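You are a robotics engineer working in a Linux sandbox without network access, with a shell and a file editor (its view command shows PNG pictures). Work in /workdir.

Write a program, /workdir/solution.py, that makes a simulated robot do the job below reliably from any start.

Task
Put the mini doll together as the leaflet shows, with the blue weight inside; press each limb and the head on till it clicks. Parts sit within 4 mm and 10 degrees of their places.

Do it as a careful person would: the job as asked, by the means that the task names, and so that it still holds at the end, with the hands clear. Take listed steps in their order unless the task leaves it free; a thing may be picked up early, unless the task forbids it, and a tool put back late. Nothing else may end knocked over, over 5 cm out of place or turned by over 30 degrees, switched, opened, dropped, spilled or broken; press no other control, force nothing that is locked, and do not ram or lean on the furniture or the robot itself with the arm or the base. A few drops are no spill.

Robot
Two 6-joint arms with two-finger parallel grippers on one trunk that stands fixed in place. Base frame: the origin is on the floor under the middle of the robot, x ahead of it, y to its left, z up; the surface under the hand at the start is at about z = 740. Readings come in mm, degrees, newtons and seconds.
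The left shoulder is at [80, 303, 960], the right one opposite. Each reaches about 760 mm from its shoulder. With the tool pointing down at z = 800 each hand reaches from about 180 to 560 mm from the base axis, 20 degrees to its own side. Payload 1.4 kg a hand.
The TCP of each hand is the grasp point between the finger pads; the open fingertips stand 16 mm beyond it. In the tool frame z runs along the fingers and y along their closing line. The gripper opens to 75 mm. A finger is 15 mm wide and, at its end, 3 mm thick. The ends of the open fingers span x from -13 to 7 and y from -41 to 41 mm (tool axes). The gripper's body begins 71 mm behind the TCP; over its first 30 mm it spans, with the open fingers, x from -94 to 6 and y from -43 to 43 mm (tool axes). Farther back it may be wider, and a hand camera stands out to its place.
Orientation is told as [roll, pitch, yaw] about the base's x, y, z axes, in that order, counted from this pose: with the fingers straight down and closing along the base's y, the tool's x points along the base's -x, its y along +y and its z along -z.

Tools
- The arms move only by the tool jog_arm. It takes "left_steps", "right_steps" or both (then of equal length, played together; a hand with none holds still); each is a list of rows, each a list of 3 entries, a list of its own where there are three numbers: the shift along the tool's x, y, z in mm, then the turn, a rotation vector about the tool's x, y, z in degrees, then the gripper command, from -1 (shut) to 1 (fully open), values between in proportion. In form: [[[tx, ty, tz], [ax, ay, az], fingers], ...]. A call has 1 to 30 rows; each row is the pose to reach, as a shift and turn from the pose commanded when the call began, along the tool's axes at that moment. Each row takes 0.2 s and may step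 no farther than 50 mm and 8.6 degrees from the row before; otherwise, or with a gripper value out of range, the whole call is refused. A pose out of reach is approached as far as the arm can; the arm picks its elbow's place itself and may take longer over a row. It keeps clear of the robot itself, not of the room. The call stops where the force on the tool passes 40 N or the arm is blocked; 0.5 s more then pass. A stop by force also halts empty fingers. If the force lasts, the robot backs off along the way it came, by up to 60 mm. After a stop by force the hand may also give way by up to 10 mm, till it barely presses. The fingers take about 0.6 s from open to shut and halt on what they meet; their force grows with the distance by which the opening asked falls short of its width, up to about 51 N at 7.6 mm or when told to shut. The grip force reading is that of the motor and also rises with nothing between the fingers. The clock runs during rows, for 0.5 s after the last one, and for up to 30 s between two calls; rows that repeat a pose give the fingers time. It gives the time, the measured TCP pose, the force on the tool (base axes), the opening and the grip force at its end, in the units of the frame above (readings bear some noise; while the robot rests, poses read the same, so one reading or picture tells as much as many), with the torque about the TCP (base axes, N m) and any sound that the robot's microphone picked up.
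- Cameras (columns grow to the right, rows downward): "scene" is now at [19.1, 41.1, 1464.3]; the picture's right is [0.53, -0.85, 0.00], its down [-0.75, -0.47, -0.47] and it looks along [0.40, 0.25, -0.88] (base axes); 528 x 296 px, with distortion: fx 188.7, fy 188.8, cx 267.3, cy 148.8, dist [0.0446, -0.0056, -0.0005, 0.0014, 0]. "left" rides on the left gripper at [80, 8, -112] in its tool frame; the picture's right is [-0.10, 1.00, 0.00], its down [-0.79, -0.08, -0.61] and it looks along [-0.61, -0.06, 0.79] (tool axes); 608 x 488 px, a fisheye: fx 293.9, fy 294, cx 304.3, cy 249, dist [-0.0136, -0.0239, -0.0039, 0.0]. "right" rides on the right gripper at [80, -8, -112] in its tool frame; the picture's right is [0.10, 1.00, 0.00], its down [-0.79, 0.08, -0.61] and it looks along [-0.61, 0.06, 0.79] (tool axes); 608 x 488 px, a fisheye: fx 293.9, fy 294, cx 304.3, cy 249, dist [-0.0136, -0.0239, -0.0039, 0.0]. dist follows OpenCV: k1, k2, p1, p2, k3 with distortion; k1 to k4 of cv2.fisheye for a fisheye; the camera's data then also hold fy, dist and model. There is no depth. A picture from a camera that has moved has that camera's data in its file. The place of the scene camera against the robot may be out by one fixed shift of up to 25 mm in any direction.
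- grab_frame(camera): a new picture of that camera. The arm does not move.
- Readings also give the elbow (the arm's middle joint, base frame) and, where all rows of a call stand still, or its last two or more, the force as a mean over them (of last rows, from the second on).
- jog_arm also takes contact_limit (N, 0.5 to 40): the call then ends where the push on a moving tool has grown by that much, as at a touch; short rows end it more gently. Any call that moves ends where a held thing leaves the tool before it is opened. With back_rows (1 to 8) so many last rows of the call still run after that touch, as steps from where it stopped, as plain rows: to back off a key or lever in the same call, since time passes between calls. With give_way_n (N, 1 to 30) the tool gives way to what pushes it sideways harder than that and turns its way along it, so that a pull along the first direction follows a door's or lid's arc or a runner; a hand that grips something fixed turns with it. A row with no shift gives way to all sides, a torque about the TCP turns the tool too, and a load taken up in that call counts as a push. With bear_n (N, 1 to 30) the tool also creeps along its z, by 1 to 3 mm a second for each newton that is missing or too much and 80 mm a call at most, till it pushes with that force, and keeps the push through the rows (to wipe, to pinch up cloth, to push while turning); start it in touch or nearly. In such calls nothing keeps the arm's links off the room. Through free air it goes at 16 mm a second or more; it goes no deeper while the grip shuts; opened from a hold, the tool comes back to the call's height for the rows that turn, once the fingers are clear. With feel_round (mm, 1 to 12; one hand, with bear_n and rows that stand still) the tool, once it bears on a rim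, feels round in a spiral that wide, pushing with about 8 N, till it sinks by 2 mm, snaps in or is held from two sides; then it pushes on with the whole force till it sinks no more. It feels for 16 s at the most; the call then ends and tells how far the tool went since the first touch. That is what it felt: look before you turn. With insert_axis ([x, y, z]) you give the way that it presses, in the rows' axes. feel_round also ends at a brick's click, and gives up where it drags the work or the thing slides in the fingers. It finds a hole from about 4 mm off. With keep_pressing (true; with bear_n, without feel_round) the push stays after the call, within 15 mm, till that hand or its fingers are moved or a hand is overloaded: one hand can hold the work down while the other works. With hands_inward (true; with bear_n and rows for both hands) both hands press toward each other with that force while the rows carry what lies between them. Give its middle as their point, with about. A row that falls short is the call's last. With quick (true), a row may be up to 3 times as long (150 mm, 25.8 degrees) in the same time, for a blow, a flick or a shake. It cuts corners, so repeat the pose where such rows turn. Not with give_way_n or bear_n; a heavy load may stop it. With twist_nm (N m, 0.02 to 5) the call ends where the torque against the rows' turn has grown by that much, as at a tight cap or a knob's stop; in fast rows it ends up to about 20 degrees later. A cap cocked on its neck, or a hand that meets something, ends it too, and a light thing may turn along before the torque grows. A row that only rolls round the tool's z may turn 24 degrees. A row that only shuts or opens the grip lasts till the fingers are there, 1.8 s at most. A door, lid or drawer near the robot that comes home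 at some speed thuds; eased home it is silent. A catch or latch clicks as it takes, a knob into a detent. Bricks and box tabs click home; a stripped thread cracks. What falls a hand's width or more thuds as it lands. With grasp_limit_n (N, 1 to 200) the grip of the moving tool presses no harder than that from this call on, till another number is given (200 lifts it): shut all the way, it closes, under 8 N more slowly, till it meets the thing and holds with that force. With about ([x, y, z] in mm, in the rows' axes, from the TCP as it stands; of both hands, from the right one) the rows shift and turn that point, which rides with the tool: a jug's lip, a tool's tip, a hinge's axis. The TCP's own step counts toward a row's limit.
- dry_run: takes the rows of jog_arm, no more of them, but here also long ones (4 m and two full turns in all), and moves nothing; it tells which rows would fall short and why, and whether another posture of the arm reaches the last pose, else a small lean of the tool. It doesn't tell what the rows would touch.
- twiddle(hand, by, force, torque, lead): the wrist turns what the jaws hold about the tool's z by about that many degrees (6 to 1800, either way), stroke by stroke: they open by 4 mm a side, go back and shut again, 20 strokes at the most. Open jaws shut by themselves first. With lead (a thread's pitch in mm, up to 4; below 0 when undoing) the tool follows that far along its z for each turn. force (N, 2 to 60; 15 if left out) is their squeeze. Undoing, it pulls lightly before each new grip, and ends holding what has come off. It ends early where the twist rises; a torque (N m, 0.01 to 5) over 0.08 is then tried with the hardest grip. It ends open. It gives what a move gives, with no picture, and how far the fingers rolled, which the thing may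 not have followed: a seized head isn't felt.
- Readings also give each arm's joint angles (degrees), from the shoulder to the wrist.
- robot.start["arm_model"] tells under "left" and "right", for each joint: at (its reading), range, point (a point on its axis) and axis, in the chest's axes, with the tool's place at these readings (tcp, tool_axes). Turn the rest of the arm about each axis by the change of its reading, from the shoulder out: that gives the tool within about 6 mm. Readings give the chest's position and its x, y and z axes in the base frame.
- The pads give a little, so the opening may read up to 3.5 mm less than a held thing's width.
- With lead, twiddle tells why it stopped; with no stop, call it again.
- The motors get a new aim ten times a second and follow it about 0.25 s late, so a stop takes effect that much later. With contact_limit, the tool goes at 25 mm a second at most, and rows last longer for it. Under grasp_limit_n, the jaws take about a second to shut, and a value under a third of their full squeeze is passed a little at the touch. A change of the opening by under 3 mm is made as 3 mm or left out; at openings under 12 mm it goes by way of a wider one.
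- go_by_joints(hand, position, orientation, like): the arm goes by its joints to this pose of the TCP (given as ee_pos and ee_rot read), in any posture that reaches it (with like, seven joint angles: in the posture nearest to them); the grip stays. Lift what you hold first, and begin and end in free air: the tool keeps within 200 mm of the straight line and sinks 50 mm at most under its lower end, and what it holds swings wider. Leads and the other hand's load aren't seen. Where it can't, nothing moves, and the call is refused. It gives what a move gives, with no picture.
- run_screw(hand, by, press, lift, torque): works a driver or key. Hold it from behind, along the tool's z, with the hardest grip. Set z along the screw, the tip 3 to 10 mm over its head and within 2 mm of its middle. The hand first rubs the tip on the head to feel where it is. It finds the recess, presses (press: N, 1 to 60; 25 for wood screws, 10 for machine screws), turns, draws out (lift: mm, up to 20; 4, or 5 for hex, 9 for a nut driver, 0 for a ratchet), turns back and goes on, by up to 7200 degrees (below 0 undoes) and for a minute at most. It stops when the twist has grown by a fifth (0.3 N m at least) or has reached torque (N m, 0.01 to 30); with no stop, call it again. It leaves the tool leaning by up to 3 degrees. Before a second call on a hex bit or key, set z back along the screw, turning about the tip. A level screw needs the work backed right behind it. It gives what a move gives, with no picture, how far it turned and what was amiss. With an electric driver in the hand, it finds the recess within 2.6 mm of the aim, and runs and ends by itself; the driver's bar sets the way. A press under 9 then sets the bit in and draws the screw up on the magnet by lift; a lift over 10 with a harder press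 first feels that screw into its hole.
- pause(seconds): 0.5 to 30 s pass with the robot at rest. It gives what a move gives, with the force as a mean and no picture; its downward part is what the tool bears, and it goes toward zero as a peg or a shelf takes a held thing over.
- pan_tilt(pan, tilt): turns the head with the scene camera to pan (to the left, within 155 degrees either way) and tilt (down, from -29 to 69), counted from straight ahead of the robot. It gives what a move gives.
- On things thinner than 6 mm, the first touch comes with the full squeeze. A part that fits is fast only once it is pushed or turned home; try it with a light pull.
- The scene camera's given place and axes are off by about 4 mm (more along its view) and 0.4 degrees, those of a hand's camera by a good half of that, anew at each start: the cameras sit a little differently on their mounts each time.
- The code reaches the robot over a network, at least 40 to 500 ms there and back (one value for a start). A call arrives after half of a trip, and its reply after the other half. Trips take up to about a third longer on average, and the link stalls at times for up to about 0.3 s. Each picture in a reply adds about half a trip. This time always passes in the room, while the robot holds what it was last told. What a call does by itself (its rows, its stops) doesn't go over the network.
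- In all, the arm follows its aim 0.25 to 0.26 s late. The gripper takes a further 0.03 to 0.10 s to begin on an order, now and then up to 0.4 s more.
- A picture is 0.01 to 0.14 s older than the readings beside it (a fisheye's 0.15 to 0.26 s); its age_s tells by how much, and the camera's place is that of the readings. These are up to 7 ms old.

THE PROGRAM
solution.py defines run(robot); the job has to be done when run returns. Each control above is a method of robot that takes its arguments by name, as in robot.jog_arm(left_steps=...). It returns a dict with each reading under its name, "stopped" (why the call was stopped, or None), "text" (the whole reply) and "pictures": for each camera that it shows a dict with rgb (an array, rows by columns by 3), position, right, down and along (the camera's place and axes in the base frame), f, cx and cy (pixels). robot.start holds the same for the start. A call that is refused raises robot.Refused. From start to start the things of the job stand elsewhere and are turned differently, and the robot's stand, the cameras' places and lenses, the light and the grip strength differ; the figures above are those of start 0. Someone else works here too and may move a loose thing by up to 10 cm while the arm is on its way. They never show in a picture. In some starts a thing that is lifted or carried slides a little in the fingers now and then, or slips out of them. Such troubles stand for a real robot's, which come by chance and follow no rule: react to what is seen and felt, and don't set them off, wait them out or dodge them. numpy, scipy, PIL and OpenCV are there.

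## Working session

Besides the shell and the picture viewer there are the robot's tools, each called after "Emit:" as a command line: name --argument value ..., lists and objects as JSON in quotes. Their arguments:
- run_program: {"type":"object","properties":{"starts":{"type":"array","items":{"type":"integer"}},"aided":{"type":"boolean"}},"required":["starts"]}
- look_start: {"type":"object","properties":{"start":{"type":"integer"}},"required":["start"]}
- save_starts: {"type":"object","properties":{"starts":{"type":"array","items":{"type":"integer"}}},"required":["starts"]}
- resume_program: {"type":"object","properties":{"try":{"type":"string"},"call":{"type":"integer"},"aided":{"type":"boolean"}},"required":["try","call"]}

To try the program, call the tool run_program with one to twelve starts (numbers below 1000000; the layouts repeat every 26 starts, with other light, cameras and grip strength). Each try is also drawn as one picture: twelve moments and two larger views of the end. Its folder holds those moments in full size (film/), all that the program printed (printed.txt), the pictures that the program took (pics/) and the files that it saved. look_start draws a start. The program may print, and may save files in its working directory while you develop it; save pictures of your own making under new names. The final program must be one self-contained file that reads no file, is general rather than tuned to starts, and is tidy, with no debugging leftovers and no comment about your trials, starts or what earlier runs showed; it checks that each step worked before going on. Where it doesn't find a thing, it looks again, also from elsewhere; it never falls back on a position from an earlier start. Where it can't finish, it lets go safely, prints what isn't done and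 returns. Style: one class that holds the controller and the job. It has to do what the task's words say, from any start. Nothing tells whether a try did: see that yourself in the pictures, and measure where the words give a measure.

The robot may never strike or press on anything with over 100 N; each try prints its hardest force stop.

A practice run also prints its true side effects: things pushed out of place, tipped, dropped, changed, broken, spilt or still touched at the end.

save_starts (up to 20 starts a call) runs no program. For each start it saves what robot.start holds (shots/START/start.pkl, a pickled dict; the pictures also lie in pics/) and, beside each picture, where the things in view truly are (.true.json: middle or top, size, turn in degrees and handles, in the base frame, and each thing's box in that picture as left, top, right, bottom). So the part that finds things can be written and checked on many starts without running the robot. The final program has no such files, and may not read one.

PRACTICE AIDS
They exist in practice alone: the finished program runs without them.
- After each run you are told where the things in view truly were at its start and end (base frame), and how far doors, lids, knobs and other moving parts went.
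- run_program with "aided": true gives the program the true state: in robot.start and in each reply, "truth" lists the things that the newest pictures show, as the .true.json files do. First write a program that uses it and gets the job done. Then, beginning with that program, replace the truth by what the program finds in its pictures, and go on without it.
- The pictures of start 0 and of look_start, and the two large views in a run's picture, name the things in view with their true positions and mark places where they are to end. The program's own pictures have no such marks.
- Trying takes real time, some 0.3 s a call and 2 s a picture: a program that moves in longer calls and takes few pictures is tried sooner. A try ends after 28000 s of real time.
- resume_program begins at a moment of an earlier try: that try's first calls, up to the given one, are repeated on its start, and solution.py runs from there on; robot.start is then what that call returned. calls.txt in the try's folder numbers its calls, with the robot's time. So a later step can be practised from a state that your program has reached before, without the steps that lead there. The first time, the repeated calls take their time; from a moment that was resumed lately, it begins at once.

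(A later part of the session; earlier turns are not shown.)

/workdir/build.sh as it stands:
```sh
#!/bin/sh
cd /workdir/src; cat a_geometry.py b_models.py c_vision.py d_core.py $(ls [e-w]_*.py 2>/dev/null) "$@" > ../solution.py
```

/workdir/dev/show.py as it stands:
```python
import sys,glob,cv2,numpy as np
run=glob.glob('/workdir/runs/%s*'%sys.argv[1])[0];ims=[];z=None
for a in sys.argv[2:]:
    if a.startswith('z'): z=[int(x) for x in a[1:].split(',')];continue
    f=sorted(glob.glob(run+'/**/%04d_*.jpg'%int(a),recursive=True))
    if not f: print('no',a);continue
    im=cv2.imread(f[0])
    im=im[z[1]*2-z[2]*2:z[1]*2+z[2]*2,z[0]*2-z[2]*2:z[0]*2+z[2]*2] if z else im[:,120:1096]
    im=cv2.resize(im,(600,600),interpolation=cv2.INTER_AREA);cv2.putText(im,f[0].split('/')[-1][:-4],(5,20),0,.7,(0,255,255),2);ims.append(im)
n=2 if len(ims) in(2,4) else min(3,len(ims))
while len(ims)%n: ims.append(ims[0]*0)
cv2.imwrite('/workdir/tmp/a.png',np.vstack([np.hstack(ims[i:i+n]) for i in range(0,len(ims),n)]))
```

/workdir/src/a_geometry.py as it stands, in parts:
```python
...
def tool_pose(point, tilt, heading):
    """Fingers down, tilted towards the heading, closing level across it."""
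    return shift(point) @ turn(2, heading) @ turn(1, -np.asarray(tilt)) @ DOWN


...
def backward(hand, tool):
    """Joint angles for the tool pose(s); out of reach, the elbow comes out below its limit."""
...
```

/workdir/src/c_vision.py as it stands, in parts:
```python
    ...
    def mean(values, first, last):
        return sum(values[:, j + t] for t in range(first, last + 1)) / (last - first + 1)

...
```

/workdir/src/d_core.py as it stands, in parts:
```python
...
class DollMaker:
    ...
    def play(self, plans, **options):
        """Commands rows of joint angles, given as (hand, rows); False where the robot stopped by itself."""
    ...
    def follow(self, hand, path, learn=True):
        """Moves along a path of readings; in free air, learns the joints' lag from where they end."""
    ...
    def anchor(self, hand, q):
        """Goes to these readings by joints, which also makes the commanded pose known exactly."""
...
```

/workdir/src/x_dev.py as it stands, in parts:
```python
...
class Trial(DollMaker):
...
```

```bash
cd /workdir; grep -v "^\[{" runs/014_start13/printed.txt | grep -v " look " | cut -c1-200 | tail -42; echo; head -32 runs/014_start39/printed.txt | cut -c1-200; echo; grep -v "^\[{" runs/014_start65/printed.txt | cut -c1-170 | sed -n 12,42p
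```

```text
#62 settle right True 2 [-0.22  0.26  0.52  0.32  0.15 -0.06] bias [ 0.    0.06 -0.2   0.03  0.02 -0.03] band [0.23 0.61 0.56 0.44 0.38 0.25]
#64 settle right True 1 [ 0.2  -0.08  0.53  0.17 -0.15  0.13] bias [ 0.    0.06 -0.2  -0.11 -0.02 -0.08] band [0.23 0.61 0.56 0.41 0.39 0.24]
#66 gripped leg 24.8 [ 0.5  -1.41  1.38  0.02  0.23  0.44]
#68 in hand [-27.49   1.55  33.99 165.69  -0.79 -69.88]
[ 33.4   54.94  81.73   4.4   45.07 -42.07]
#81 settle left False 8 [-0.59  1.23 -1.32  0.29 -0.08  0.15] bias [-0.12 -0.02 -0.62  0.32 -0.15 -0.09] band [0.27 1.1  1.11 0.84 0.42 0.34]
#90 settle left False 8 [ 4.4  -2.42  3.67 -0.69 -1.3   0.27] bias [-0.2  -0.11 -0.21 -0.21 -0.08 -0.11] band [0.25 1.13 0.92 0.58 0.43 0.32]
#92 holder 48.8 [472.02 -86.4  740.27   0.2    0.16 179.48]
#104 settle right False 8 [ 0.93  0.44  0.01 -0.08 -0.28 -0.07] bias [-0.12 -0.22 -0.36 -2.    0.19 -0.11] band [0.23 0.75 0.68 0.76 0.44 0.25]
#112 settle right True 6 [-0.02 -0.28 -0.11 -0.03  0.14 -0.12] bias [-0.12 -0.25 -0.43 -1.92  0.29 -0.03] band [0.21 0.74 0.69 0.78 0.43 0.26]
#112 ready [10.88 -0.26  0.11  0.03  0.14  0.12]
#113 d 8 [10.22  1.33 -2.32  0.13 -0.46 -0.15] [-3.1 -1.4  1.4]
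#114 d 6 [ 9.    1.   -2.69  0.15 -0.96 -0.05] [-3.5 -0.2  2. ]
#115 d 4 [ 6.24  1.27 -2.41  0.12 -0.46 -0.15] [-3.7 -0.6  1. ]
#116 d 2 [ 5.93  0.36 -2.65  0.14 -0.66 -0.06] [-4.2 -2.4  0.8]
#117 d 0 [ 3.79  1.19 -2.58  0.13 -0.56 -0.06] [-5.8 -1.5  3.1]
#119 seen [ 7.86  0.66 -0.79  0.25 -2.91 -2.74]
#120 f 3 [ 0.63  0.15  1.48  0.1  -0.19 -0.16] [-2.8 -0.3  1.2] [1.7 2.  0.8] dqL [-0.79  0.12 -0.52 -0.02  1.21 -0.33] dqR [ 0.1  -0.53  0.01  0.73  0.24  0.1 ]
#122 seen [ 1.6  -0.16  0.53 -0.24 -0.47  0.1 ]
#123 f 5 [ 1.53 -0.04  0.68 -0.18 -0.27  0.12] [-1.8 -1.   1. ] [ 2.   0.1 -0.6] dqL [-0.8   0.1  -0.39 -0.3   1.2  -0.16] dqR [ 0.1  -0.46  0.16  0.3   0.27  0.03]
#125 seen [ 8.43  0.86  1.1   0.29 -1.03 -0.63]
#126 f 7 [ 8.33  1.11  1.2   0.35 -1.03 -0.61] [-2.  -0.6  0.3] [ 0.9  0.8 -0.1] dqL [-0.81  0.05 -0.2  -0.63  1.2  -0.03] dqR [ 0.07 -0.47  0.14  0.34  0.27 -0.05]
#128 seen [ 9.22  2.13  1.12  0.03 -0.85 -0.19]
#129 f 9 [ 9.12  1.95  1.2   0.03 -0.75 -0.2 ] [-2.2 -1.1  0.5] [0.  1.9 0.5] dqL [-0.84  0.05 -0.2  -0.63  1.19 -0.11] dqR [ 0.1  -0.43  0.2   0.14  0.3  -0.03]
#131 seen [ 9.77  2.65  0.92 -0.45 -0.56  0.62]
#132 f 11 [ 9.78  3.2   1.   -0.52 -0.57  0.59] [-2.9 -0.7  1. ] [ 5.2 -0.4  0.1] dqL [-0.84  0.12 -0.56 -0.13  1.17 -0.2 ] dqR [-0.02 -0.46  0.21  0.15  0.18 -0.05]
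#134 seen [10.11  3.72  0.32 -1.24 -0.34  1.18]
#135 f 13 [10.07  3.57  0.31 -1.31 -0.34  1.25] [-2.7 -1.2  0.7] [3.9 1.8 0.5] dqL [-0.82  0.04 -0.24 -0.6   1.2  -0.08] dqR [-0.06 -0.46  0.2   0.16  0.05 -0.07]
#137 seen [ 9.99  3.77  0.49 -1.91 -0.07  1.4 ]
#138 f 15 [ 9.96  3.38  0.57 -1.92  0.04  1.49] [-2.4 -1.   0.2] [0.6 1.1 1. ] dqL [-0.85  0.04 -0.17 -0.66  1.2  -0.16] dqR [-0.03 -0.42  0.27 -0.05 -0.   -0.12]
#140 seen [10.13  3.81  0.78 -2.05 -0.15  1.57]
#141 f 18 [10.08  3.94  0.77 -2.05 -0.15  1.57] [-2.7 -1.1  1.5] [ 4.2 -0.2  1.2] dqL [-0.84  0.09 -0.31 -0.57  1.22  0.13] dqR [-0.06 -0.42  0.26 -0.05 -0.02 -0.14]
#143 seen [10.22  3.65  0.45 -2.09  0.05  1.39]
#144 f 21 [ 9.97  3.53  0.15 -2.09  0.05  1.39] [-3.4 -0.5  2.2] [2.  1.4 1.4] dqL [-0.9   0.03 -0.09 -0.8   1.1  -0.14] dqR [-0.04 -0.31  0.19 -0.08 -0.01 -0.13]
#146 seen [10.18  3.89  0.26 -2.28 -0.21  1.58]
#147 f 24 [ 9.97  3.36  0.47 -2.28 -0.21  1.68] [-0.8 -1.3 -0.7] [1.5 1.4 0. ] dqL [-0.94  0.2  -0.48 -0.4   0.96 -0.12] dqR [ 0.01 -0.34  0.14  0.   -0.04 -0.16]
#149 seen [10.27  3.38  0.49 -1.97 -0.02  1.53]
#150 STOPPED stopped in row 11 (right hand): the arm was blocked; the commanded pose is now the measured one
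#150 f 28 [17.19  4.61 -0.49 -1.76 -2.21  1.52] [-4.1 -0.8  1.4] [-2.1  0.8  1.5] dqL [ 0.52 -0.14  0.15 -2.91  2.8  -0.52] dqR [-0.07 -1.8  -0.01  3.81 -0.02 -0.18]
#152 seen [18.15  4.61 -1.06 -2.39 -2.35  1.48]
#154 released [ 4.57  1.11 10.44 -1.44  0.94  1.03]
#159 end [ 2.86 -0.62  1.2  -1.36 -3.91  4.07]

[-0.17 -0.61  0.55 -0.31 -0.38 -0.32]
[-0.29 -0.5   0.46 -0.16 -0.77 -0.45]
#5 look left True torso:0.82/415/0 leg:0.97/149/0
#8 look left True torso:0.84/578/1 weigh:0.99/72/0 leg:0.98/196/0 leg:0.75/124/0 right:0.90/188/0
[-0.38  0.82  0.31 -0.8  -0.02  0.84]
#12 look right True leg:0.98/174/0
#15 look right True torso:0.68/197/5 head:0.85/150/0 !weigh:0.42/31/0 leg:0.91/152/2 leg:0.94/191/1 lefta:0.90/147/1 sooth:0.91/44/0
[ 0.16  0.62 -0.75  1.26  2.05  2.23]
torso [490.21 185.4  740.2   -0.09  -0.12 -76.5 ]
[ 17.11  35.66  98.69  23.3  102.09  26.9 ]
#18 look left False !torso:0.03/615/1 weigh:0.99/136/0 leg:0.96/199/1 right:0.90/190/0
#20 look left False !torso:0.00/786/0 weigh:0.98/152/0 leg:0.92/250/7 right:0.90/123/0
#22 settle left True 1 [ 0.18 -0.54  0.04  0.12 -0.33 -0.04] bias [-0.11  0.25 -0.26  0.19  0.07 -0.12] band [0.18 0.67 0.46 0.26 0.39 0.28]
#23 look left False !torso:0.00/821/0 weigh:0.99/158/0 leg:0.88/271/4 right:0.96/55/0 sooth:0.85/50/0
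#23 settle left True 0 [ 0.07  0.5   0.26 -0.04 -0.37  0.09] bias [-0.11  0.25 -0.26  0.19  0.07 -0.12] band [0.18 0.67 0.46 0.26 0.39 0.28]
#25 look left False !torso:0.00/558/0 weigh:0.98/158/0 leg:0.89/271/0 right:0.88/168/0 sooth:0.86/50/0
#25 gripped torso 0.0 [ 0.86  0.6   0.24  0.34 -0.4  -0.04]
[ 40.93  80.28  13.95  68.43  71.76 -47.83]
#29 look left False !torso:0.03/578/0 head:0.85/170/4 lefta:0.82/225/1 sooth:0.79/70/1
#37 settle left False 8 [ 5.32 -4.78  8.68 -1.11 -1.41  0.07] bias [-0.06  0.77 -1.08  1.6  -0.02 -0.1 ] band [0.19 0.78 0.66 0.24 0.35 0.32]
#40 look left False !torso:0.02/829/0 head:0.84/96/0 lefta:0.81/227/2 sooth:0.78/74/1
#42 torso at [476.24 -89.26 740.04   0.    -0.   179.74]
#44 look right True !torso:0.00/631/0 head:0.82/143/0 weigh:0.97/140/0 leg:0.79/139/1 leg:0.92/265/2 lefta:0.84/144/0 sooth:0.87/53/0
#46 look right True !torso:0.01/688/0 head:0.70/63/0 weigh:0.94/114/0 leg:0.56/122/1 leg:0.83/274/2 lefta:0.71/152/0 sooth:0.85/45/0
#55 settle right False 8 [ 1.84  0.4   0.46  0.04 -0.5   0.  ] bias [-0.01  0.18 -0.31  0.06  0.05 -0.02] band [0.23 0.6  0.52 0.36 0.33 0.26]
#56 look right True !torso:0.01/551/0 weigh:0.95/69/0 leg:0.53/120/0 leg:0.66/235/1 lefta:0.63/60/0
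#64 settle right False 8 [ 0.08 -1.03 -0.72 -0.19 -0.09 -0.1 ] bias [-0.01  0.18 -0.4   0.07  0.12  0.01] band [0.23 0.6  0.43 0.32 0.3  0.28]
#66 look right True !torso:0.01/560/0 head:0.55/89/0 weigh:0.95/123/0 leg:0.51/122/0 leg:0.49/160/1 !lefta:0.89/20/0 sooth:0.74/50/0
#66 gripped leg 25.2 [ 1.24 -0.   -0.33  0.11  0.25  0.34]
#68 look right True !torso:0.01/655/0 head:0.72/145/1 weigh:0.96/119/0 leg:0.76/140/1 leg:0.78/201/9 sooth:0.86/52/0
#68 in hand [-25.98   0.41  33.37 166.13  -0.46 -68.33]
[ 33.23  55.29  80.51   4.79  45.35 -42.19]

#20 look left True torso:0.85/769/4 weigh:0.98/151/0 leg:0.84/244/1 right:0.86/115/0
#25 settle left True 4 [ 0.05 -0.19  0.93 -0.07 -0.1  -0.11] bias [-0.05  0.03  0.06 -0.1   0.17 -0.03] band [0.3  0.72 0.51 0.44 0.45 0.29]
#26 look left True torso:0.77/773/1 weigh:0.98/157/0 leg:0.80/262/0 right:0.92/46/0 sooth:0.73/50/1
#34 settle left False 8 [ 0.38 -0.49 -0.56 -0.1  -0.14 -0.08] bias [-0.05 -0.01 -0.22 -0.08  0.05 -0.04] band [0.3  0.73 0.48 0.24 0.35 0.28]
#36 look left True torso:0.77/735/0 weigh:0.97/156/0 leg:0.76/269/7 right:0.60/52/0 sooth:0.79/50/0
#36 gripped torso 46.8 [ 1.2   0.67 -0.78 -0.09  0.38 -0.  ]
[ 40.95  80.96  13.4   68.77  71.23 -47.64]
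#40 look left True torso:0.68/734/0 head:0.71/168/3 lefta:0.54/219/2 sooth:0.78/74/0
#48 settle left False 8 [ 0.51 -1.54  0.67  0.16 -0.03 -0.2 ] bias [ 0.1   1.06 -1.16  0.23  0.04  0.03] band [0.26 1.05 0.56 0.39 0.42 0.29]
#51 look left True torso:0.68/816/2 head:0.65/105/0 !leg:0.83/21/0 lefta:0.53/225/4 sooth:0.79/74/0
#53 torso at [479.47 -88.96 740.09   0.1   -0.14 179.92]
#55 look right True torso:0.75/624/2 head:0.75/143/0 weigh:0.98/141/0 leg:0.79/132/1 leg:0.89/270/0 lefta:0.80/143/0 sooth:0.80/53/0
#57 look right False torso:0.72/652/3 head:0.65/74/0 weigh:0.90/113/0 leg:0.56/131/0 !leg:0.00/262/0 lefta:0.65/151/0 sooth:0.77/45/0
#66 settle right False 8 [ 1.1   0.61  0.08  0.27 -0.22  0.13] bias [ 0.11 -0.18 -0.01 -0.26 -0.    0.07] band [0.24 0.69 0.61 0.32 0.4  0.25]
#67 look right False torso:0.69/548/0 weigh:0.96/51/0 leg:0.54/121/0 !leg:0.03/233/0 lefta:0.50/54/0
#71 settle right True 4 [ 0.35  0.15 -0.44 -0.12 -0.12 -0.26] bias [ 0.17 -0.1  -0.01 -0.08 -0.01 -0.05] band [0.23 0.71 0.61 0.3  0.3  0.25]
#73 look right False torso:0.67/546/5 head:0.53/183/5 weigh:0.94/99/0 leg:0.58/129/0 !leg:0.00/189/0 sooth:0.69/50/0
#73 gripped leg 0.0 [-1.36  1.15  0.08 -0.06  0.3  -0.5 ]
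#75 look right False torso:0.79/663/2 head:0.75/177/1 weigh:0.97/114/0 leg:0.79/142/0 !leg:0.12/192/2 !lefta:0.63/33/0 sooth:0.79/53/0
#75 in hand [ -28.02   -1.02   36.5  -165.72   -0.76   69.85]
[ 33.28  56.26  78.93   5.73  45.27 -42.09]
#79 look left True torso:0.54/519/1 !leg:0.00/102/0 !lefta:0.35/190/0 sooth:0.72/68/0
#82 settle left True 2 [-0.07  0.65  0.58  0.36 -0.07  0.15] bias [-0.04  0.07 -0.23  0.09 -0.08 -0.14] band [0.19 0.91 0.6  0.43 0.45 0.32]
#83 look left False !torso:0.41/497/9 !head:0.43/159/7 !leg:0.00/86/0 !lefta:0.14/220/1
#89 settle left True 6 [ 0.35 -0.22  0.07 -0.75 -0.34  0.26] bias [-0.04 -0.07  0.25 -0.33  0.01 -0.  ] band [0.19 0.94 0.57 0.3  0.49 0.25]
#91 look left True torso:0.51/418/4 !head:0.45/158/2 !leg:0.05/159/0 !lefta:0.27/234/2
#91 holder 48.7 [478.75 -89.25 741.4   -1.14   1.14 179.91]
#93 look right False torso:0.51/49/0 leg:0.81/174/0 !leg:0.00/177/0 lefta:0.60/129/0
#94 look left True torso:0.50/411/2 head:0.58/158/1 !leg:0.02/217/0 !lefta:0.30/234/2
#100 settle right True 5 [-0.13 -0.21 -0.2   0.24  0.16  0.26] bias [ 0.05 -0.13 -0.06 -0.04 -0.08  0.01] band [0.27 0.58 0.46 0.22 0.27 0.27]
#101 look right False !torso:0.47/97/5 head:0.57/159/0 leg:0.68/182/2 !leg:0.00/176/0 lefta:0.69/137/0
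```

```bash
cd /workdir; grep -n heard runs/014_start13/printed.txt; sed -i "s/run=glob.glob('\/workdir\/runs\/%s\*'%sys.argv\[1\])\[0\]/run=sorted(glob.glob('\/workdir\/runs\/%s*'%sys.argv[1]))[0]/" dev/show.py; python3 dev/show.py 014_start13 z304,230,130 106 119 122 125 137 118 121 136 158; grep " look " runs/014_start13/printed.txt | sed -n 14,30p | cut -c1-150
```

```text
#66 look right True torso:0.76/577/10 head:0.62/95/0 weigh:0.96/147/2 leg:0.58/121/0 leg:0.60/162/3 sooth:0.71/50/0
#68 look right True torso:0.80/668/5 head:0.83/148/0 weigh:0.98/144/0 leg:0.78/138/0 leg:0.81/190/0 sooth:0.84/51/0
#72 look left True torso:0.63/498/1 leg:0.50/81/2 lefta:0.61/193/1 sooth:0.71/68/0
#82 look left True torso:0.52/504/4 head:0.61/166/1 leg:0.62/79/1 lefta:0.54/226/0
#92 look left False !torso:0.15/403/1 head:0.55/162/0 leg:0.66/125/4 lefta:0.58/226/0
#94 look right False leg:0.87/172/0 leg:0.88/149/0 lefta:0.76/127/0
#95 look left False !torso:0.15/411/1 head:0.62/164/0 leg:0.58/228/0 lefta:0.57/226/0
#105 look right False head:0.66/158/0 leg:0.80/180/1 leg:0.90/139/0 lefta:0.83/134/1
#106 look left False !torso:0.18/393/1 head:0.59/162/4 !leg:0.39/143/0 lefta:0.49/219/3
#118 look right False head:0.69/157/0 leg:0.72/184/0 leg:0.94/140/0 lefta:0.79/139/0
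#119 look left True torso:0.55/386/7 head:0.70/156/0 !leg:0.42/117/0 lefta:0.56/215/5 sooth:0.67/52/0
#121 look right True torso:0.83/34/0 head:0.69/162/0 leg:0.73/187/0 leg:0.95/132/0 lefta:0.76/141/0 !sooth:0.57/17/0
#122 look left False !torso:0.30/392/13 head:0.65/152/0 !leg:0.35/99/0 lefta:0.56/214/3 sooth:0.71/71/0
#124 look right True torso:0.83/34/0 head:0.69/162/0 leg:0.71/186/0 leg:0.93/132/0 lefta:0.76/142/0 !sooth:0.64/17/0
#125 look left True torso:0.55/381/19 head:0.77/153/0 !leg:0.31/100/0 lefta:0.63/214/1 sooth:0.68/71/0
#127 look right False head:0.71/162/0 leg:0.80/186/0 leg:0.91/136/0 lefta:0.74/142/0 !sooth:0.69/18/0
#128 look left True torso:0.60/384/1 head:0.67/152/0 !leg:0.35/99/0 lefta:0.58/212/0 sooth:0.72/71/0
```

View /workdir/tmp/a.png

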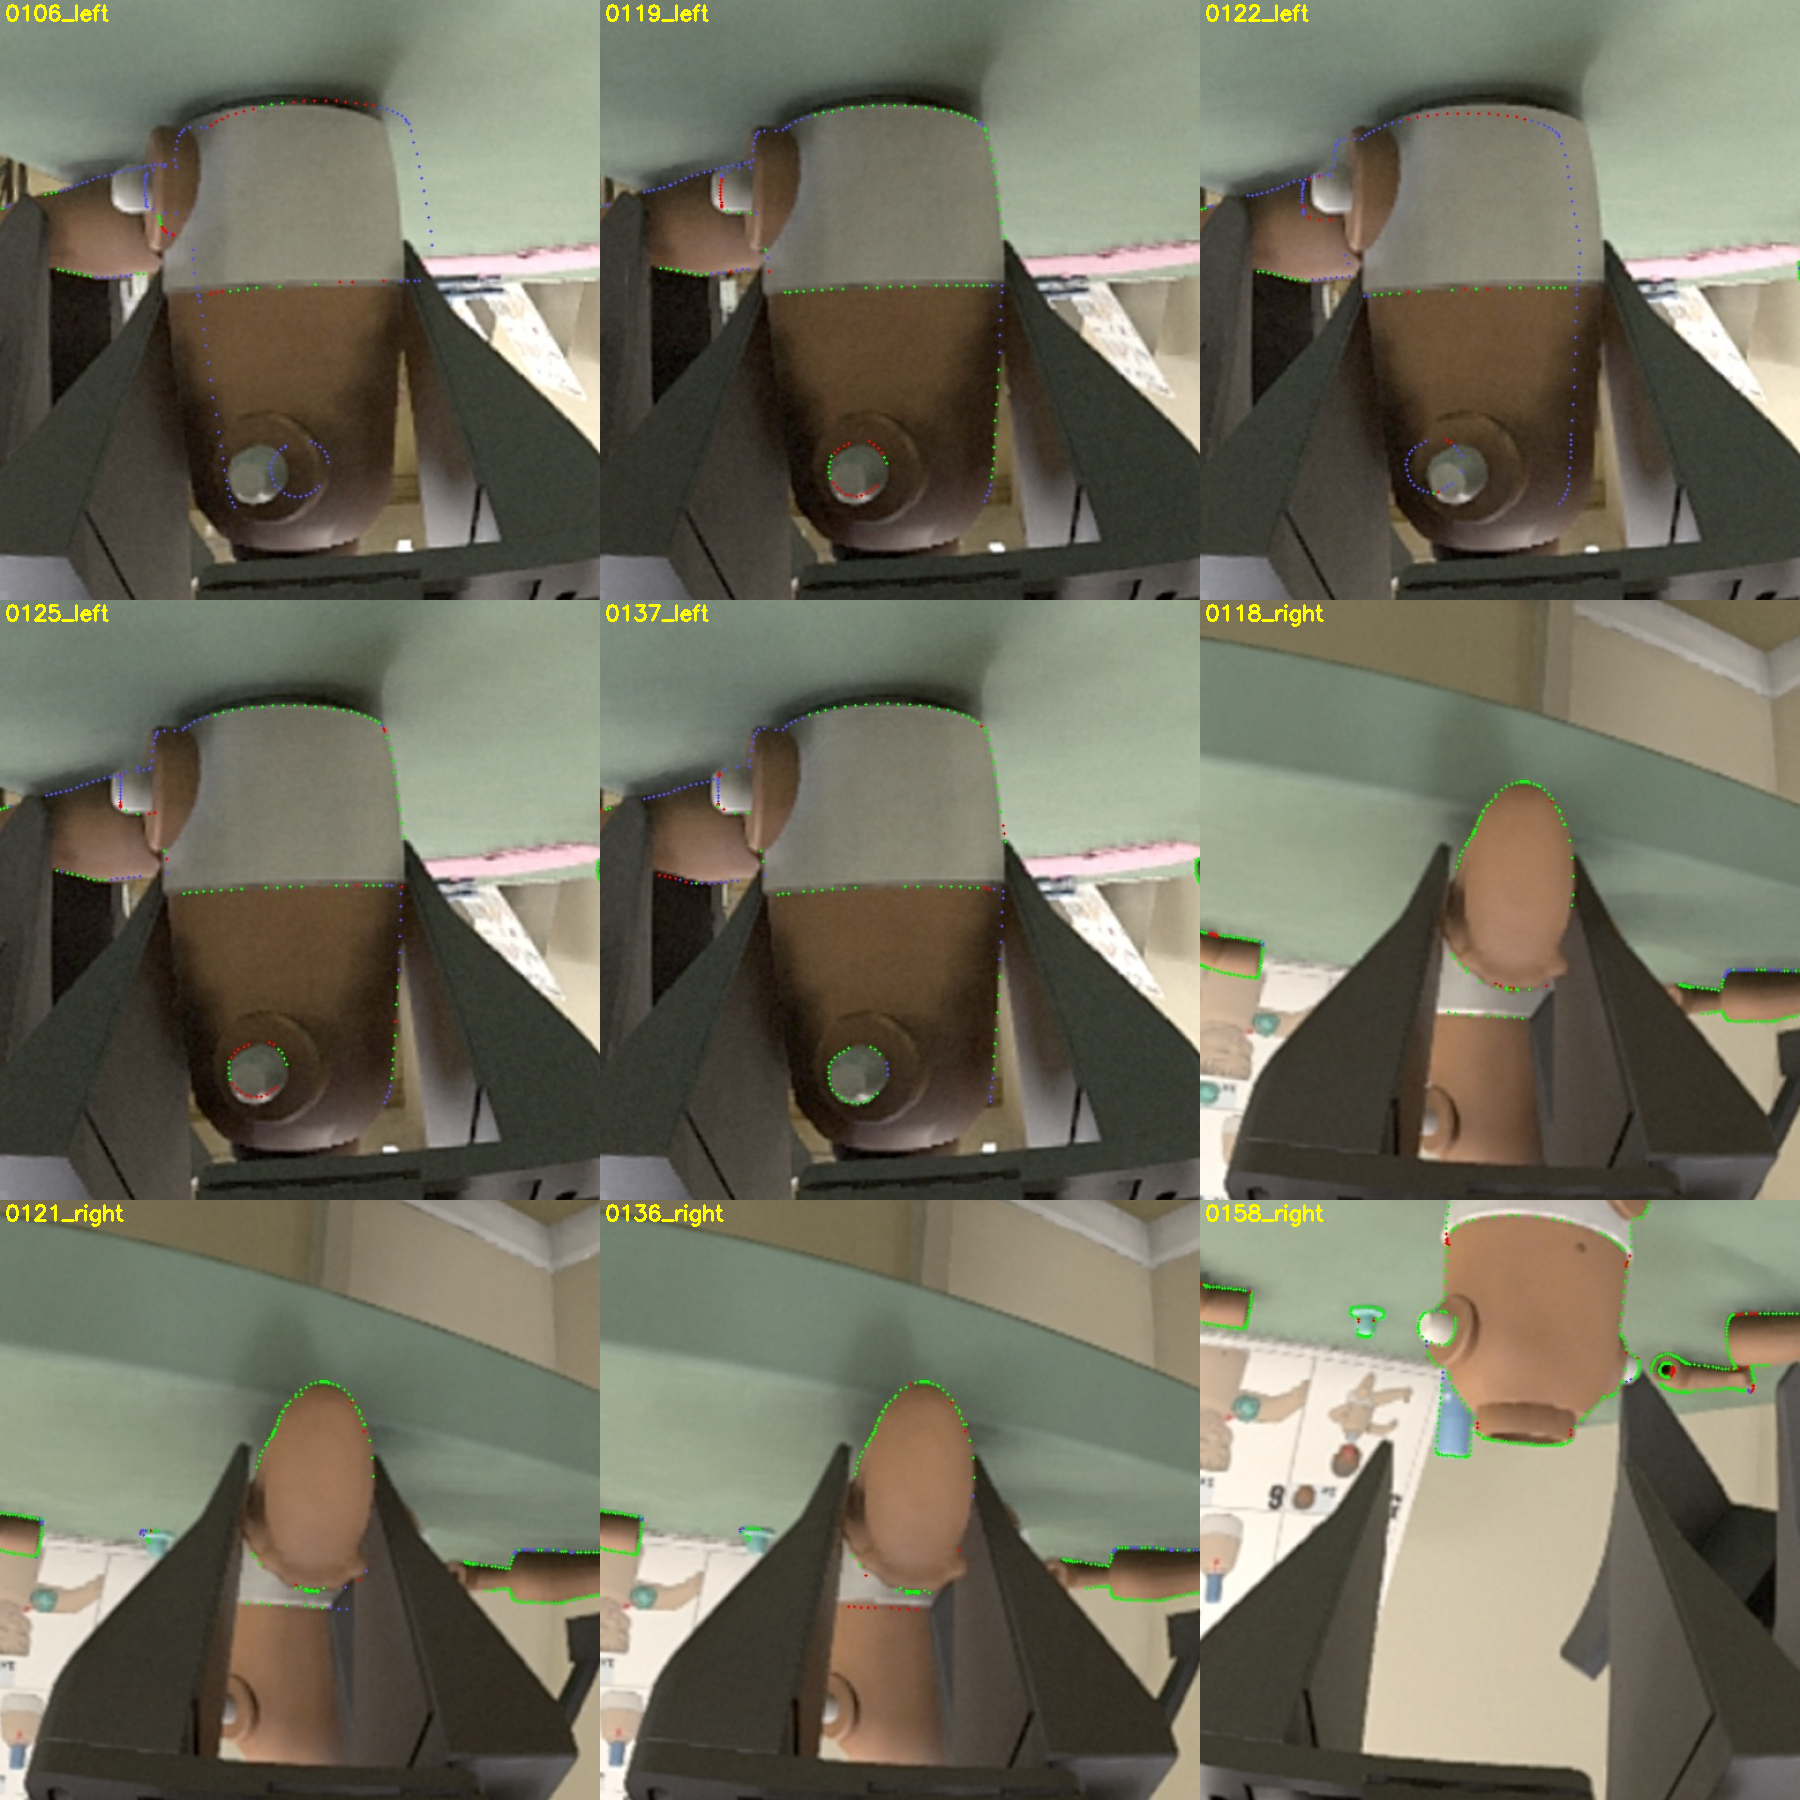

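```bash
cd /workdir; python3 - <<'E'
import numpy as np,glob
np.set_printoptions(precision=2,suppress=True,linewidth=220,formatter={'float':lambda x:'%5.2f'%x})
f=glob.glob('runs/014_start13/**/follow.txt',recursive=True)[0]
D=np.loadtxt(f)
for r in D:
    if 73<=r[0]<=91 or 96<=r[0]<=112:
        q0,c0,t,c1,q1=r[4:].reshape(5,6)
        print(int(r[0]),int(r[1]),int(r[3]),'want',t-q0,'got',q1-q0,'e0',c0-q0,'cmd-q0',c1-q0,'e1',c1-q1)
E
python3 -c "
import glob;print(open(glob.glob('/workdir/runs/014_start13/calls.txt')[0]).read()[:300])"
```

```text
73 0 8 want [ 5.55  6.95 -5.92 -7.44  3.45  6.53] got [ 5.47  7.85 -7.51 -6.98  3.31  6.41] e0 [ 0.22  0.86  0.37 -0.52  0.23  0.31] cmd-q0 [ 5.70  8.83 -8.31 -7.28  3.68  6.71] e1 [ 0.23  0.98 -0.81 -0.30  0.37  0.29]
74 0 1 want [ 0.00 -0.83  1.53 -0.44 -0.12  0.10] got [-0.10 -0.17  1.87 -0.76 -0.12  0.11] e0 [ 0.23  0.98 -0.81 -0.30  0.37  0.29] cmd-q0 [-0.08 -1.27  1.91 -0.57 -0.72  0.35] e1 [ 0.02 -1.10  0.05  0.19 -0.61  0.24]
75 0 1 want [ 0.00 -0.56 -0.42  0.30 -0.37  0.00] got [-0.06 -0.15 -1.94  1.86 -0.27 -0.09] e0 [ 0.02 -1.10  0.05  0.19 -0.61  0.24] cmd-q0 [-0.08 -1.37 -2.57  2.28 -0.98 -0.07] e1 [-0.01 -1.22 -0.62  0.43 -0.71  0.01]
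76 0 1 want [ 0.21 -0.58  1.66 -1.52  0.48  0.07] got [ 0.21 -0.46  1.08 -0.92  0.53  0.10] e0 [-0.01 -1.22 -0.62  0.43 -0.71  0.01] cmd-q0 [ 0.42 -1.65  2.06 -1.68  0.75  0.31] e1 [ 0.21 -1.19  0.99 -0.76  0.22  0.21]
77 0 1 want [ 0.00  0.00  0.23 -0.10 -0.10 -0.19] got [-0.11  0.08  0.54 -0.68 -0.25 -0.12] e0 [ 0.21 -1.19  0.99 -0.76  0.22  0.21] cmd-q0 [-0.07 -0.03  0.99 -0.63 -0.79 -0.59] e1 [ 0.04 -0.11  0.46  0.05 -0.54 -0.47]
78 0 1 want [ 0.00  0.00  0.00 -0.24 -0.31  0.27] got [-0.05  0.09 -1.09  0.38 -0.43  0.05] e0 [ 0.04 -0.11  0.46  0.05 -0.54 -0.47] cmd-q0 [-0.07 -0.03 -0.55 -0.41 -0.91  0.47] e1 [-0.02 -0.13  0.55 -0.79 -0.48  0.42]
79 0 1 want [ 0.00 -0.11  0.98 -0.33  0.00  0.00] got [-0.00 -0.14  1.11 -0.85  0.05 -0.04] e0 [-0.02 -0.13  0.55 -0.79 -0.48  0.42] cmd-q0 [-0.07 -1.25  1.56 -0.87 -0.09 -0.01] e1 [-0.07 -1.11  0.44 -0.02 -0.14  0.03]
80 0 1 want [ 0.00  0.00  0.00  0.30  0.00  0.17] got [-0.01  0.01 -0.16  1.55 -0.03  0.26] e0 [-0.07 -1.11  0.44 -0.02 -0.14  0.03] cmd-q0 [-0.07 -0.02 -0.62  1.88 -0.09  0.51] e1 [-0.07 -0.03 -0.46  0.33 -0.06  0.25]
81 0 1 want [ 0.06  0.00  0.00 -0.94  0.15 -0.19] got [ 0.16 -0.02 -0.28 -0.82  0.27 -0.11] e0 [-0.07 -0.03 -0.46  0.33 -0.06  0.25] cmd-q0 [ 0.27 -0.02 -0.62 -1.39  0.49 -0.58] e1 [ 0.11  0.01 -0.34 -0.57  0.22 -0.46]
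83 0 1 want [ 0.00 -0.39  0.71 -0.52  0.41  0.06] got [-0.09 -0.20  0.33 -0.68  0.28  0.18] e0 [ 0.11  0.01 -0.34 -0.57  0.22 -0.46] cmd-q0 [-0.12 -1.51  1.20 -1.04  0.67  0.31] e1 [-0.04 -1.31  0.87 -0.36  0.39  0.12]
84 0 1 want [ 0.00  0.00  0.00  0.60 -0.24 -0.27] got [-0.11  0.06 -0.13  1.82 -0.47 -0.71] e0 [-0.04 -1.31  0.87 -0.36  0.39  0.12] cmd-q0 [-0.12 -0.11 -0.43  1.82 -0.77 -0.76] e1 [-0.01 -0.18 -0.30  0.00 -0.30 -0.05]
85 0 1 want [ 0.00  0.00  0.21 -1.50 -0.20  0.52] got [-0.05  0.03 -0.00 -1.13 -0.20  0.38] e0 [-0.01 -0.18 -0.30  0.00 -0.30 -0.05] cmd-q0 [-0.12 -0.11  0.94 -2.15 -0.59  0.85] e1 [-0.07 -0.14  0.94 -1.02 -0.39  0.48]
86 0 1 want [ 0.14  0.00 -0.11  0.23  0.32 -0.05] got [ 0.19 -0.02 -1.67  1.11  0.29  0.08] e0 [-0.07 -0.14  0.94 -1.02 -0.39  0.48] cmd-q0 [ 0.29 -0.11 -1.61  0.94  0.74 -0.21] e1 [ 0.10 -0.09  0.06 -0.17  0.45 -0.29]
87 0 1 want [ 0.00  0.00  1.45 -0.61  0.19 -0.22] got [-0.16 -0.10  2.12 -1.65  0.17  0.02] e0 [ 0.10 -0.09  0.06 -0.17  0.45 -0.29] cmd-q0 [-0.15 -0.11  2.54 -1.72  0.64 -0.46] e1 [ 0.01 -0.01  0.43 -0.07  0.46 -0.48]
88 0 1 want [ 0.06  0.00  0.00 -0.17 -0.29  0.15] got [ 0.14  0.07 -0.22 -0.33 -0.07  0.26] e0 [ 0.01 -0.01  0.43 -0.07  0.46 -0.48] cmd-q0 [ 0.18 -0.11 -0.32 -0.90 -0.66  0.44] e1 [ 0.03 -0.18 -0.10 -0.58 -0.59  0.18]
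89 0 1 want [ 0.00  0.00 -0.28  1.09  0.06 -0.41] got [-0.14  0.03 -0.91  0.89  0.11 -0.42] e0 [ 0.03 -0.18 -0.10 -0.58 -0.59  0.18] cmd-q0 [-0.19 -0.11 -1.64  1.71  0.44 -0.84] e1 [-0.05 -0.14 -0.73  0.82  0.32 -0.43]
90 0 1 want [ 0.11  0.00  0.61  0.19 -0.17  0.00] got [ 0.14  0.01  0.99  1.01 -0.19  0.02] e0 [-0.05 -0.14 -0.73  0.82  0.32 -0.43] cmd-q0 [ 0.17 -0.11  1.55  0.93 -0.69 -0.11] e1 [ 0.03 -0.13  0.56 -0.08 -0.50 -0.13]
96 1 6 want [-0.85  2.55 -4.78  2.16 -0.64 -0.39] got [-0.79  2.49 -4.38  2.55 -0.75 -0.65] e0 [-0.35  0.56 -0.50 -0.97 -0.54 -0.58] cmd-q0 [-1.15  3.03 -5.31  2.26 -1.14 -0.98] e1 [-0.36  0.55 -0.93 -0.28 -0.39 -0.34]
97 1 1 want [ 0.00  0.00 -0.55  0.00  0.24  0.30] got [ 0.00 -0.07 -0.29  0.46  0.08  0.29] e0 [-0.36  0.55 -0.93 -0.28 -0.39 -0.34] cmd-q0 [-0.08 -0.22 -1.33 -0.54  0.60  0.39] e1 [-0.08 -0.15 -1.04 -1.01  0.52  0.10]
98 1 1 want [ 0.00  0.00 -0.40 -0.11  0.17  0.00] got [-0.02 -0.06 -0.23  0.40  0.01 -0.08] e0 [-0.08 -0.15 -1.04 -1.01  0.52  0.10] cmd-q0 [-0.08 -0.22 -1.34 -1.06  0.62 -0.17] e1 [-0.06 -0.16 -1.11 -1.46  0.61 -0.09]
99 1 1 want [ 0.00  0.00  0.00 -0.71  0.11  0.08] got [-0.01  0.06  0.06 -0.22  0.00 -0.01] e0 [-0.06 -0.16 -1.11 -1.46  0.61 -0.09] cmd-q0 [-0.08 -0.22 -0.37 -1.98  0.66  0.18] e1 [-0.08 -0.29 -0.43 -1.76  0.66  0.19]
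100 1 1 want [ 0.00  0.00  0.00 -0.70  0.09  0.08] got [-0.01 -0.04 -0.02  0.06 -0.01 -0.01] e0 [-0.08 -0.29 -0.43 -1.76  0.66  0.19] cmd-q0 [-0.08 -0.22 -0.36 -2.27  0.71  0.24] e1 [-0.07 -0.18 -0.34 -2.34  0.72  0.25]
101 1 1 want [ 0.00  0.00  0.00 -0.66  0.08  0.09] got [ 0.18  0.00  0.01 -0.09  0.30  0.19] e0 [-0.07 -0.18 -0.34 -2.34  0.72  0.25] cmd-q0 [-0.08 -0.22 -0.36 -2.60  0.76  0.30] e1 [-0.26 -0.23 -0.37 -2.51  0.45  0.11]
102 1 1 want [-0.52  0.00  0.00 -0.61 -0.93 -0.31] got [-0.57  0.07  0.05 -0.38 -0.99 -0.42] e0 [-0.26 -0.23 -0.37 -2.51  0.45  0.11] cmd-q0 [-0.85 -0.22 -0.36 -2.90 -1.25 -0.71] e1 [-0.29 -0.29 -0.42 -2.52 -0.27 -0.29]
103 1 1 want [ 0.14  0.00  0.00 -0.42  0.23  0.16] got [ 0.26 -0.05 -0.02  0.08  0.19  0.19] e0 [-0.29 -0.29 -0.42 -2.52 -0.27 -0.29] cmd-q0 [ 0.33 -0.22 -0.36 -2.85  0.79  0.35] e1 [ 0.07 -0.18 -0.35 -2.93  0.61  0.16]
104 1 1 want [ 0.00  0.00  0.00 -0.38  0.31  0.05] got [-0.03 -0.04  0.10 -0.34  0.24  0.10] e0 [ 0.07 -0.18 -0.35 -2.93  0.61  0.16] cmd-q0 [-0.12 -0.22 -0.36 -3.12  0.90  0.22] e1 [-0.09 -0.19 -0.46 -2.78  0.65  0.12]
107 1 1 want [-0.28  0.00  0.00 -0.35 -0.60 -0.19] got [-0.39 -0.01  0.00 -0.04 -0.78 -0.28] e0 [-0.09 -0.19 -0.46 -2.78  0.65  0.12] cmd-q0 [-0.63 -0.22 -0.37 -3.12 -0.85 -0.56] e1 [-0.24 -0.21 -0.37 -3.08 -0.07 -0.28]
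108 1 1 want [ 0.12  0.00  0.00 -0.30  0.20  0.09] got [ 0.18 -0.01  0.21 -0.49  0.17  0.04] e0 [-0.24 -0.21 -0.37 -3.08 -0.07 -0.28] cmd-q0 [ 0.28 -0.22 -0.36 -3.10  0.89  0.26] e1 [ 0.10 -0.22 -0.57 -2.60  0.72  0.22]
109 1 1 want [ 0.38  0.22 -0.32  0.10  0.97  0.31] got [ 0.38  0.27 -0.15  0.03  0.89  0.20] e0 [ 0.10 -0.22 -0.57 -2.60  0.72  0.22] cmd-q0 [ 0.51  0.74 -1.36 -1.03  1.68  0.51] e1 [ 0.13  0.46 -1.21 -1.06  0.79  0.31]
110 1 1 want [ 0.00  0.00 -0.08 -0.18  0.07  0.09] got [-0.07 -0.02 -0.12 -0.16  0.08  0.14] e0 [ 0.13  0.46 -1.21 -1.06  0.79  0.31] cmd-q0 [-0.09 -0.25 -1.23 -2.84  0.83  0.35] e1 [-0.02 -0.24 -1.11 -2.67  0.75  0.21]
111 1 1 want [ 0.00  0.00  0.00  0.07 -0.16 -0.09] got [-0.09 -0.03 -0.01  0.14 -0.10  0.01] e0 [-0.02 -0.24 -1.11 -2.67  0.75  0.21] cmd-q0 [-0.09 -0.25 -0.43 -1.03 -0.26 -0.36] e1 [ 0.00 -0.22 -0.42 -1.17 -0.17 -0.38]
112 1 1 want [ 0.12  0.00  0.00  0.00  0.00 -0.08] got [ 0.18  0.05  0.04 -0.19  0.05 -0.16] e0 [ 0.00 -0.22 -0.42 -1.17 -0.17 -0.38] cmd-q0 [ 0.25 -0.25 -0.43 -1.92  0.29 -0.42] e1 [ 0.07 -0.30 -0.47 -1.73  0.25 -0.26]
1 1.3 s go_by_joints
2 2.5 s go_by_joints
3 4.6 s jog_arm
4 4.8 s grab_frame
5 5.1 s grab_frame
6 7.8 s jog_arm
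7 7.9 s grab_frame
8 8.2 s grab_frame
9 11.6 s jog_arm
10 13.7 s jog_arm
11 14.1 s grab_frame
12 14.4 s grab_frame
13 16.5 s jog_arm
14 16.7 s grab_frame
15 17.0 s grab_frame
16 20.1 s jog
```

```bash
cd /workdir; cat > src/e8.py <<'E'


def run(robot):
    s = Trial(robot); L, R = s.hands
    h = L
    q0 = backward('left', tool_pose((480, -60, 880), 46, -60))
    s.anchor(h, q0); log = []
    def go(c, n, tag):
        c0 = backward('left', h.command); a = h.q.copy()
        s.play([(h, np.linspace(c0, c, n + 1)[1:])]); log.append(np.r_[tag, n, a, c0, c, h.q, np.delete(s.robot.last['left_joint angles'], 2)])
    # stepwise triangle on all joints one after another
    for j in (1, 2, 3, 4):
        for d in list(np.arange(0, 2.01, .2)) + list(np.arange(1.8, -2.01, -.2)) + list(np.arange(-1.8, .01, .2)):
            go(q0 + np.eye(6)[j] * d, 2, j)
    rng = np.random.default_rng(0)
    for n in (1, 3, 8, 16):
        for k in range(16):
            go(h.q + rng.choice([-1, 1], 6) * (np.array([.3, 1, .8, .6, .5, .35]) + rng.uniform(0, .6, 6)), n, 10)
    np.savetxt('log.txt', log)
E
./build.sh x_dev.py e8.py
```

```text
(no output)
```

Emit:
run_program --starts '[13]' --aided true

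```text
start 13: the program ran to its end; ended at 316 s after 229 calls; force stops 0; side effects: none; picture: runs/015_start13/film.png
truly, at the start (base frame, mm): mini doll torso middle [491.0, 185.0, 788.0], turned 13.0 degrees; body weight middle [683.0, -12.0, 781.0], turned 3.0 degrees; mini doll leg middle [511.0, 100.0, 758.0], turned -18.0 degrees; mini doll leg middle [472.0, -202.0, 758.0], turned 7.0 degrees; mini doll arm middle [627.0, 139.0, 750.0], turned 150.0 degrees; mini doll arm middle [666.0, -172.0, 750.0], turned -169.0 degrees; mini doll head middle [676.0, -291.0, 774.0], turned 17.0 degrees
truly, at the end (base frame, mm): mini doll torso middle [491.0, 185.0, 788.0], turned 13.0 degrees; body weight middle [683.0, -12.0, 781.0], turned 3.0 degrees; mini doll leg middle [511.0, 100.0, 758.0], turned -18.0 degrees; mini doll leg middle [472.0, -202.0, 758.0], turned 7.0 degrees; mini doll arm middle [627.0, 139.0, 750.0], turned 150.0 degrees; mini doll arm middle [666.0, -172.0, 750.0], turned -169.0 degrees; mini doll head middle [676.0, -291.0, 774.0], turned 17.0 degrees; leaflet middle [878.0, -186.0, 873.0], turned -92.0 degrees
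```

```bash
cd /workdir; python3 - <<'E'
import numpy as np,glob
np.set_printoptions(precision=2,suppress=True,linewidth=240,formatter={'float':lambda x:'%5.2f'%x})
D=np.loadtxt(glob.glob('runs/015*/**/log.txt',recursive=True)[0])
a,c0,c,q,j=[D[:,2+6*i:8+6*i] for i in range(5)]
print('q-j',(q-j).mean(0),(q-j).std(0))
for k in (1,2,3,4):
    m=D[:,0]==k; print('joint',k+1); print(' c',(c[m,k]-c[0,k])[:36]); print(' q',(q[m,k]-c[0,k])[:36]); print(' others',np.ptp(q[m],axis=0))
for n in (1,3,8,16):
    m=(D[:,0]==10)&(D[:,1]==n); e=(c-q)[m]; w=np.sign(c-a)[m]; mv=(q-a)[m]*w
    print(n,'up',np.array([e[w[:,k]>0,k].mean() for k in range(6)]),np.array([e[w[:,k]>0,k].std() for k in range(6)]),'down',np.array([e[w[:,k]<0,k].mean() for k in range(6)]),np.array([e[w[:,k]<0,k].std() for k in range(6)]))
E
```

```text
q-j [ 0.00  0.00 -0.01  0.00  0.00  0.00] [ 0.03  0.04  0.07  0.07  0.05  0.03]
joint 2
 c [ 0.00  0.20  0.40  0.60  0.80  1.00  1.20  1.40  1.60  1.80  2.00  1.80  1.60  1.40  1.20  1.00  0.80  0.60  0.40  0.20  0.00 -0.20 -0.40 -0.60 -0.80 -1.00 -1.20 -1.40 -1.60 -1.80 -2.00 -1.80 -1.60 -1.40 -1.20 -1.00]
 q [-0.79 -0.48 -0.51 -0.28 -0.24  0.14  0.37  0.77  0.78  0.75  1.00  1.04  1.06  1.04  1.03  1.04  0.99  0.98  1.03  0.95  0.99  0.78  0.73  0.39  0.41  0.07 -0.04 -0.29 -0.44 -0.70 -0.93 -0.92 -0.97 -0.99 -0.87 -0.86]
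 others [ 0.18  2.05  0.88  0.61  0.44  0.52]
joint 3
 c [ 0.00  0.20  0.40  0.60  0.80  1.00  1.20  1.40  1.60  1.80  2.00  1.80  1.60  1.40  1.20  1.00  0.80  0.60  0.40  0.20  0.00 -0.20 -0.40 -0.60 -0.80 -1.00 -1.20 -1.40 -1.60 -1.80 -2.00 -1.80 -1.60 -1.40 -1.20 -1.00]
 q [ 0.20  0.35  0.19  0.45  0.88  0.98  1.00  1.53  1.83  1.97  1.98  2.03  1.91  1.58  1.57  1.44  1.01  0.95  0.85  0.29  0.07  0.02 -0.07 -0.26 -0.34 -0.55 -1.29 -1.41 -1.52 -1.88 -2.16 -2.15 -2.13 -1.81 -1.72 -1.29]
 others [ 0.22  0.60  4.19  0.94  0.22  0.11]
joint 4
 c [ 0.00  0.20  0.40  0.60  0.80  1.00  1.20  1.40  1.60  1.80  2.00  1.80  1.60  1.40  1.20  1.00  0.80  0.60  0.40  0.20  0.00 -0.20 -0.40 -0.60 -0.80 -1.00 -1.20 -1.40 -1.60 -1.80 -2.00 -1.80 -1.60 -1.40 -1.20 -1.00]
 q [-0.29 -0.32 -0.35  0.09  0.11  0.26  0.39  0.58  0.68  0.91  1.24  1.37  1.38  1.18  1.16  1.01  1.00  1.02  0.08  0.14  0.19  0.17  0.24 -0.70 -0.69 -0.72 -0.70 -0.74 -0.73 -1.65 -1.80 -1.62 -1.73 -1.30 -1.29 -0.91]
 others [ 0.21  0.19  0.39  3.18  0.20  0.24]
joint 5
 c [ 0.00  0.20  0.40  0.60  0.80  1.00  1.20  1.40  1.60  1.80  2.00  1.80  1.60  1.40  1.20  1.00  0.80  0.60  0.40  0.20  0.00 -0.20 -0.40 -0.60 -0.80 -1.00 -1.20 -1.40 -1.60 -1.80 -2.00 -1.80 -1.60 -1.40 -1.20 -1.00]
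 q [ 0.12  0.15  0.21  0.05  0.45  0.66  0.71  1.02  1.05  1.24  1.36  1.36  1.33  1.33  1.38  1.35  0.91  0.98  0.98  0.77  0.31  0.25  0.25 -0.07 -0.06 -0.44 -0.48 -0.90 -0.94 -1.21 -1.14 -1.17 -1.16 -1.20 -1.23 -1.20]
 others [ 0.23  0.20  0.34  0.79  2.62  0.15]
1 up [ 0.30  0.92  0.18  0.52  0.31  0.32] [ 0.10  0.19  0.29  0.20  0.11  0.09] down [-0.21 -1.14 -0.64 -0.11 -0.39 -0.45] [ 0.10  0.13  0.19  0.25  0.14  0.09]
3 up [ 0.30  0.76  0.31  0.20  0.39  0.38] [ 0.07  0.15  0.26  0.27  0.13  0.09] down [-0.23 -1.08 -0.44 -0.12 -0.46 -0.35] [ 0.11  0.11  0.14  0.23  0.13  0.08]
8 up [ 0.25  0.78  0.31  0.17  0.43  0.40] [ 0.14  0.15  0.22  0.24  0.11  0.17] down [-0.23 -1.17 -0.35 -0.13 -0.53 -0.20] [ 0.11  0.10  0.20  0.19  0.14  0.07]
16 up [ 0.19  0.90  0.48  0.16  0.36  0.30] [ 0.05  0.24  0.35  0.44  0.12  0.10] down [-0.27 -1.17 -0.24 -0.26 -0.47 -0.39] [ 0.05  0.08  0.26  0.13  0.16  0.13]
```

```bash
cd /workdir; cat > src/e8.py <<'E'


def run(robot):
    s = Trial(robot); L, R = s.hands
    h = L
    q0 = backward('left', tool_pose((480, -60, 880), 46, -60))
    s.anchor(h, q0); log = []
    band = np.array([.25, 1, .5, .5, .45, .35])
    rng = np.random.default_rng(0)
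    for tag, (period, amp, n, mask) in enumerate(((2, 3, 20, 1), (2, 6, 20, 1), (4, 1.6, 28, 1), (4, 2.5, 28, 1), (2, 3, 8, 1), (2, 5, 10, np.array([0, 0, 1, 1, 1, 0])))):
        for k in range(14):
            c = q0 + rng.uniform(-1, 1, 6); a = h.q.copy(); c0 = backward('left', h.command)
            t = np.arange(n)
            wave = np.cos(2 * np.pi * t / period) if period == 2 else np.sign(np.sin(2 * np.pi * (t + .5) / period))
            rows = c + (wave * (1 - t / (n - 1)) * amp)[:, None] * band * mask * [1, 1, -1, 1, 1, 1]
            s.play([(h, rows)]); log.append(np.r_[tag, n, a, c0, c, h.q, np.delete(s.robot.last['left_joint angles'], 2)])
    np.savetxt('log.txt', log)
E
./build.sh x_dev.py e8.py
```

```text
(no output)
```

Emit:
run_program --starts '[13]' --aided true

```text
start 13: the program ran to its end; ended at 406 s after 85 calls; force stops 0; side effects: none; picture: runs/016_start13/film.png
truly, at the start (base frame, mm): mini doll torso middle [491.0, 185.0, 788.0], turned 13.0 degrees; body weight middle [683.0, -12.0, 781.0], turned 3.0 degrees; mini doll leg middle [511.0, 100.0, 758.0], turned -18.0 degrees; mini doll leg middle [472.0, -202.0, 758.0], turned 7.0 degrees; mini doll arm middle [627.0, 139.0, 750.0], turned 150.0 degrees; mini doll arm middle [666.0, -172.0, 750.0], turned -169.0 degrees; mini doll head middle [676.0, -291.0, 774.0], turned 17.0 degrees
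truly, at the end (base frame, mm): mini doll torso middle [491.0, 185.0, 788.0], turned 13.0 degrees; body weight middle [683.0, -12.0, 781.0], turned 3.0 degrees; mini doll leg middle [511.0, 100.0, 758.0], turned -18.0 degrees; mini doll leg middle [472.0, -202.0, 758.0], turned 7.0 degrees; mini doll arm middle [627.0, 139.0, 750.0], turned 150.0 degrees; mini doll arm middle [666.0, -172.0, 750.0], turned -169.0 degrees; mini doll head middle [676.0, -291.0, 774.0], turned 17.0 degrees; leaflet middle [878.0, -186.0, 873.0], turned -92.0 degrees
```

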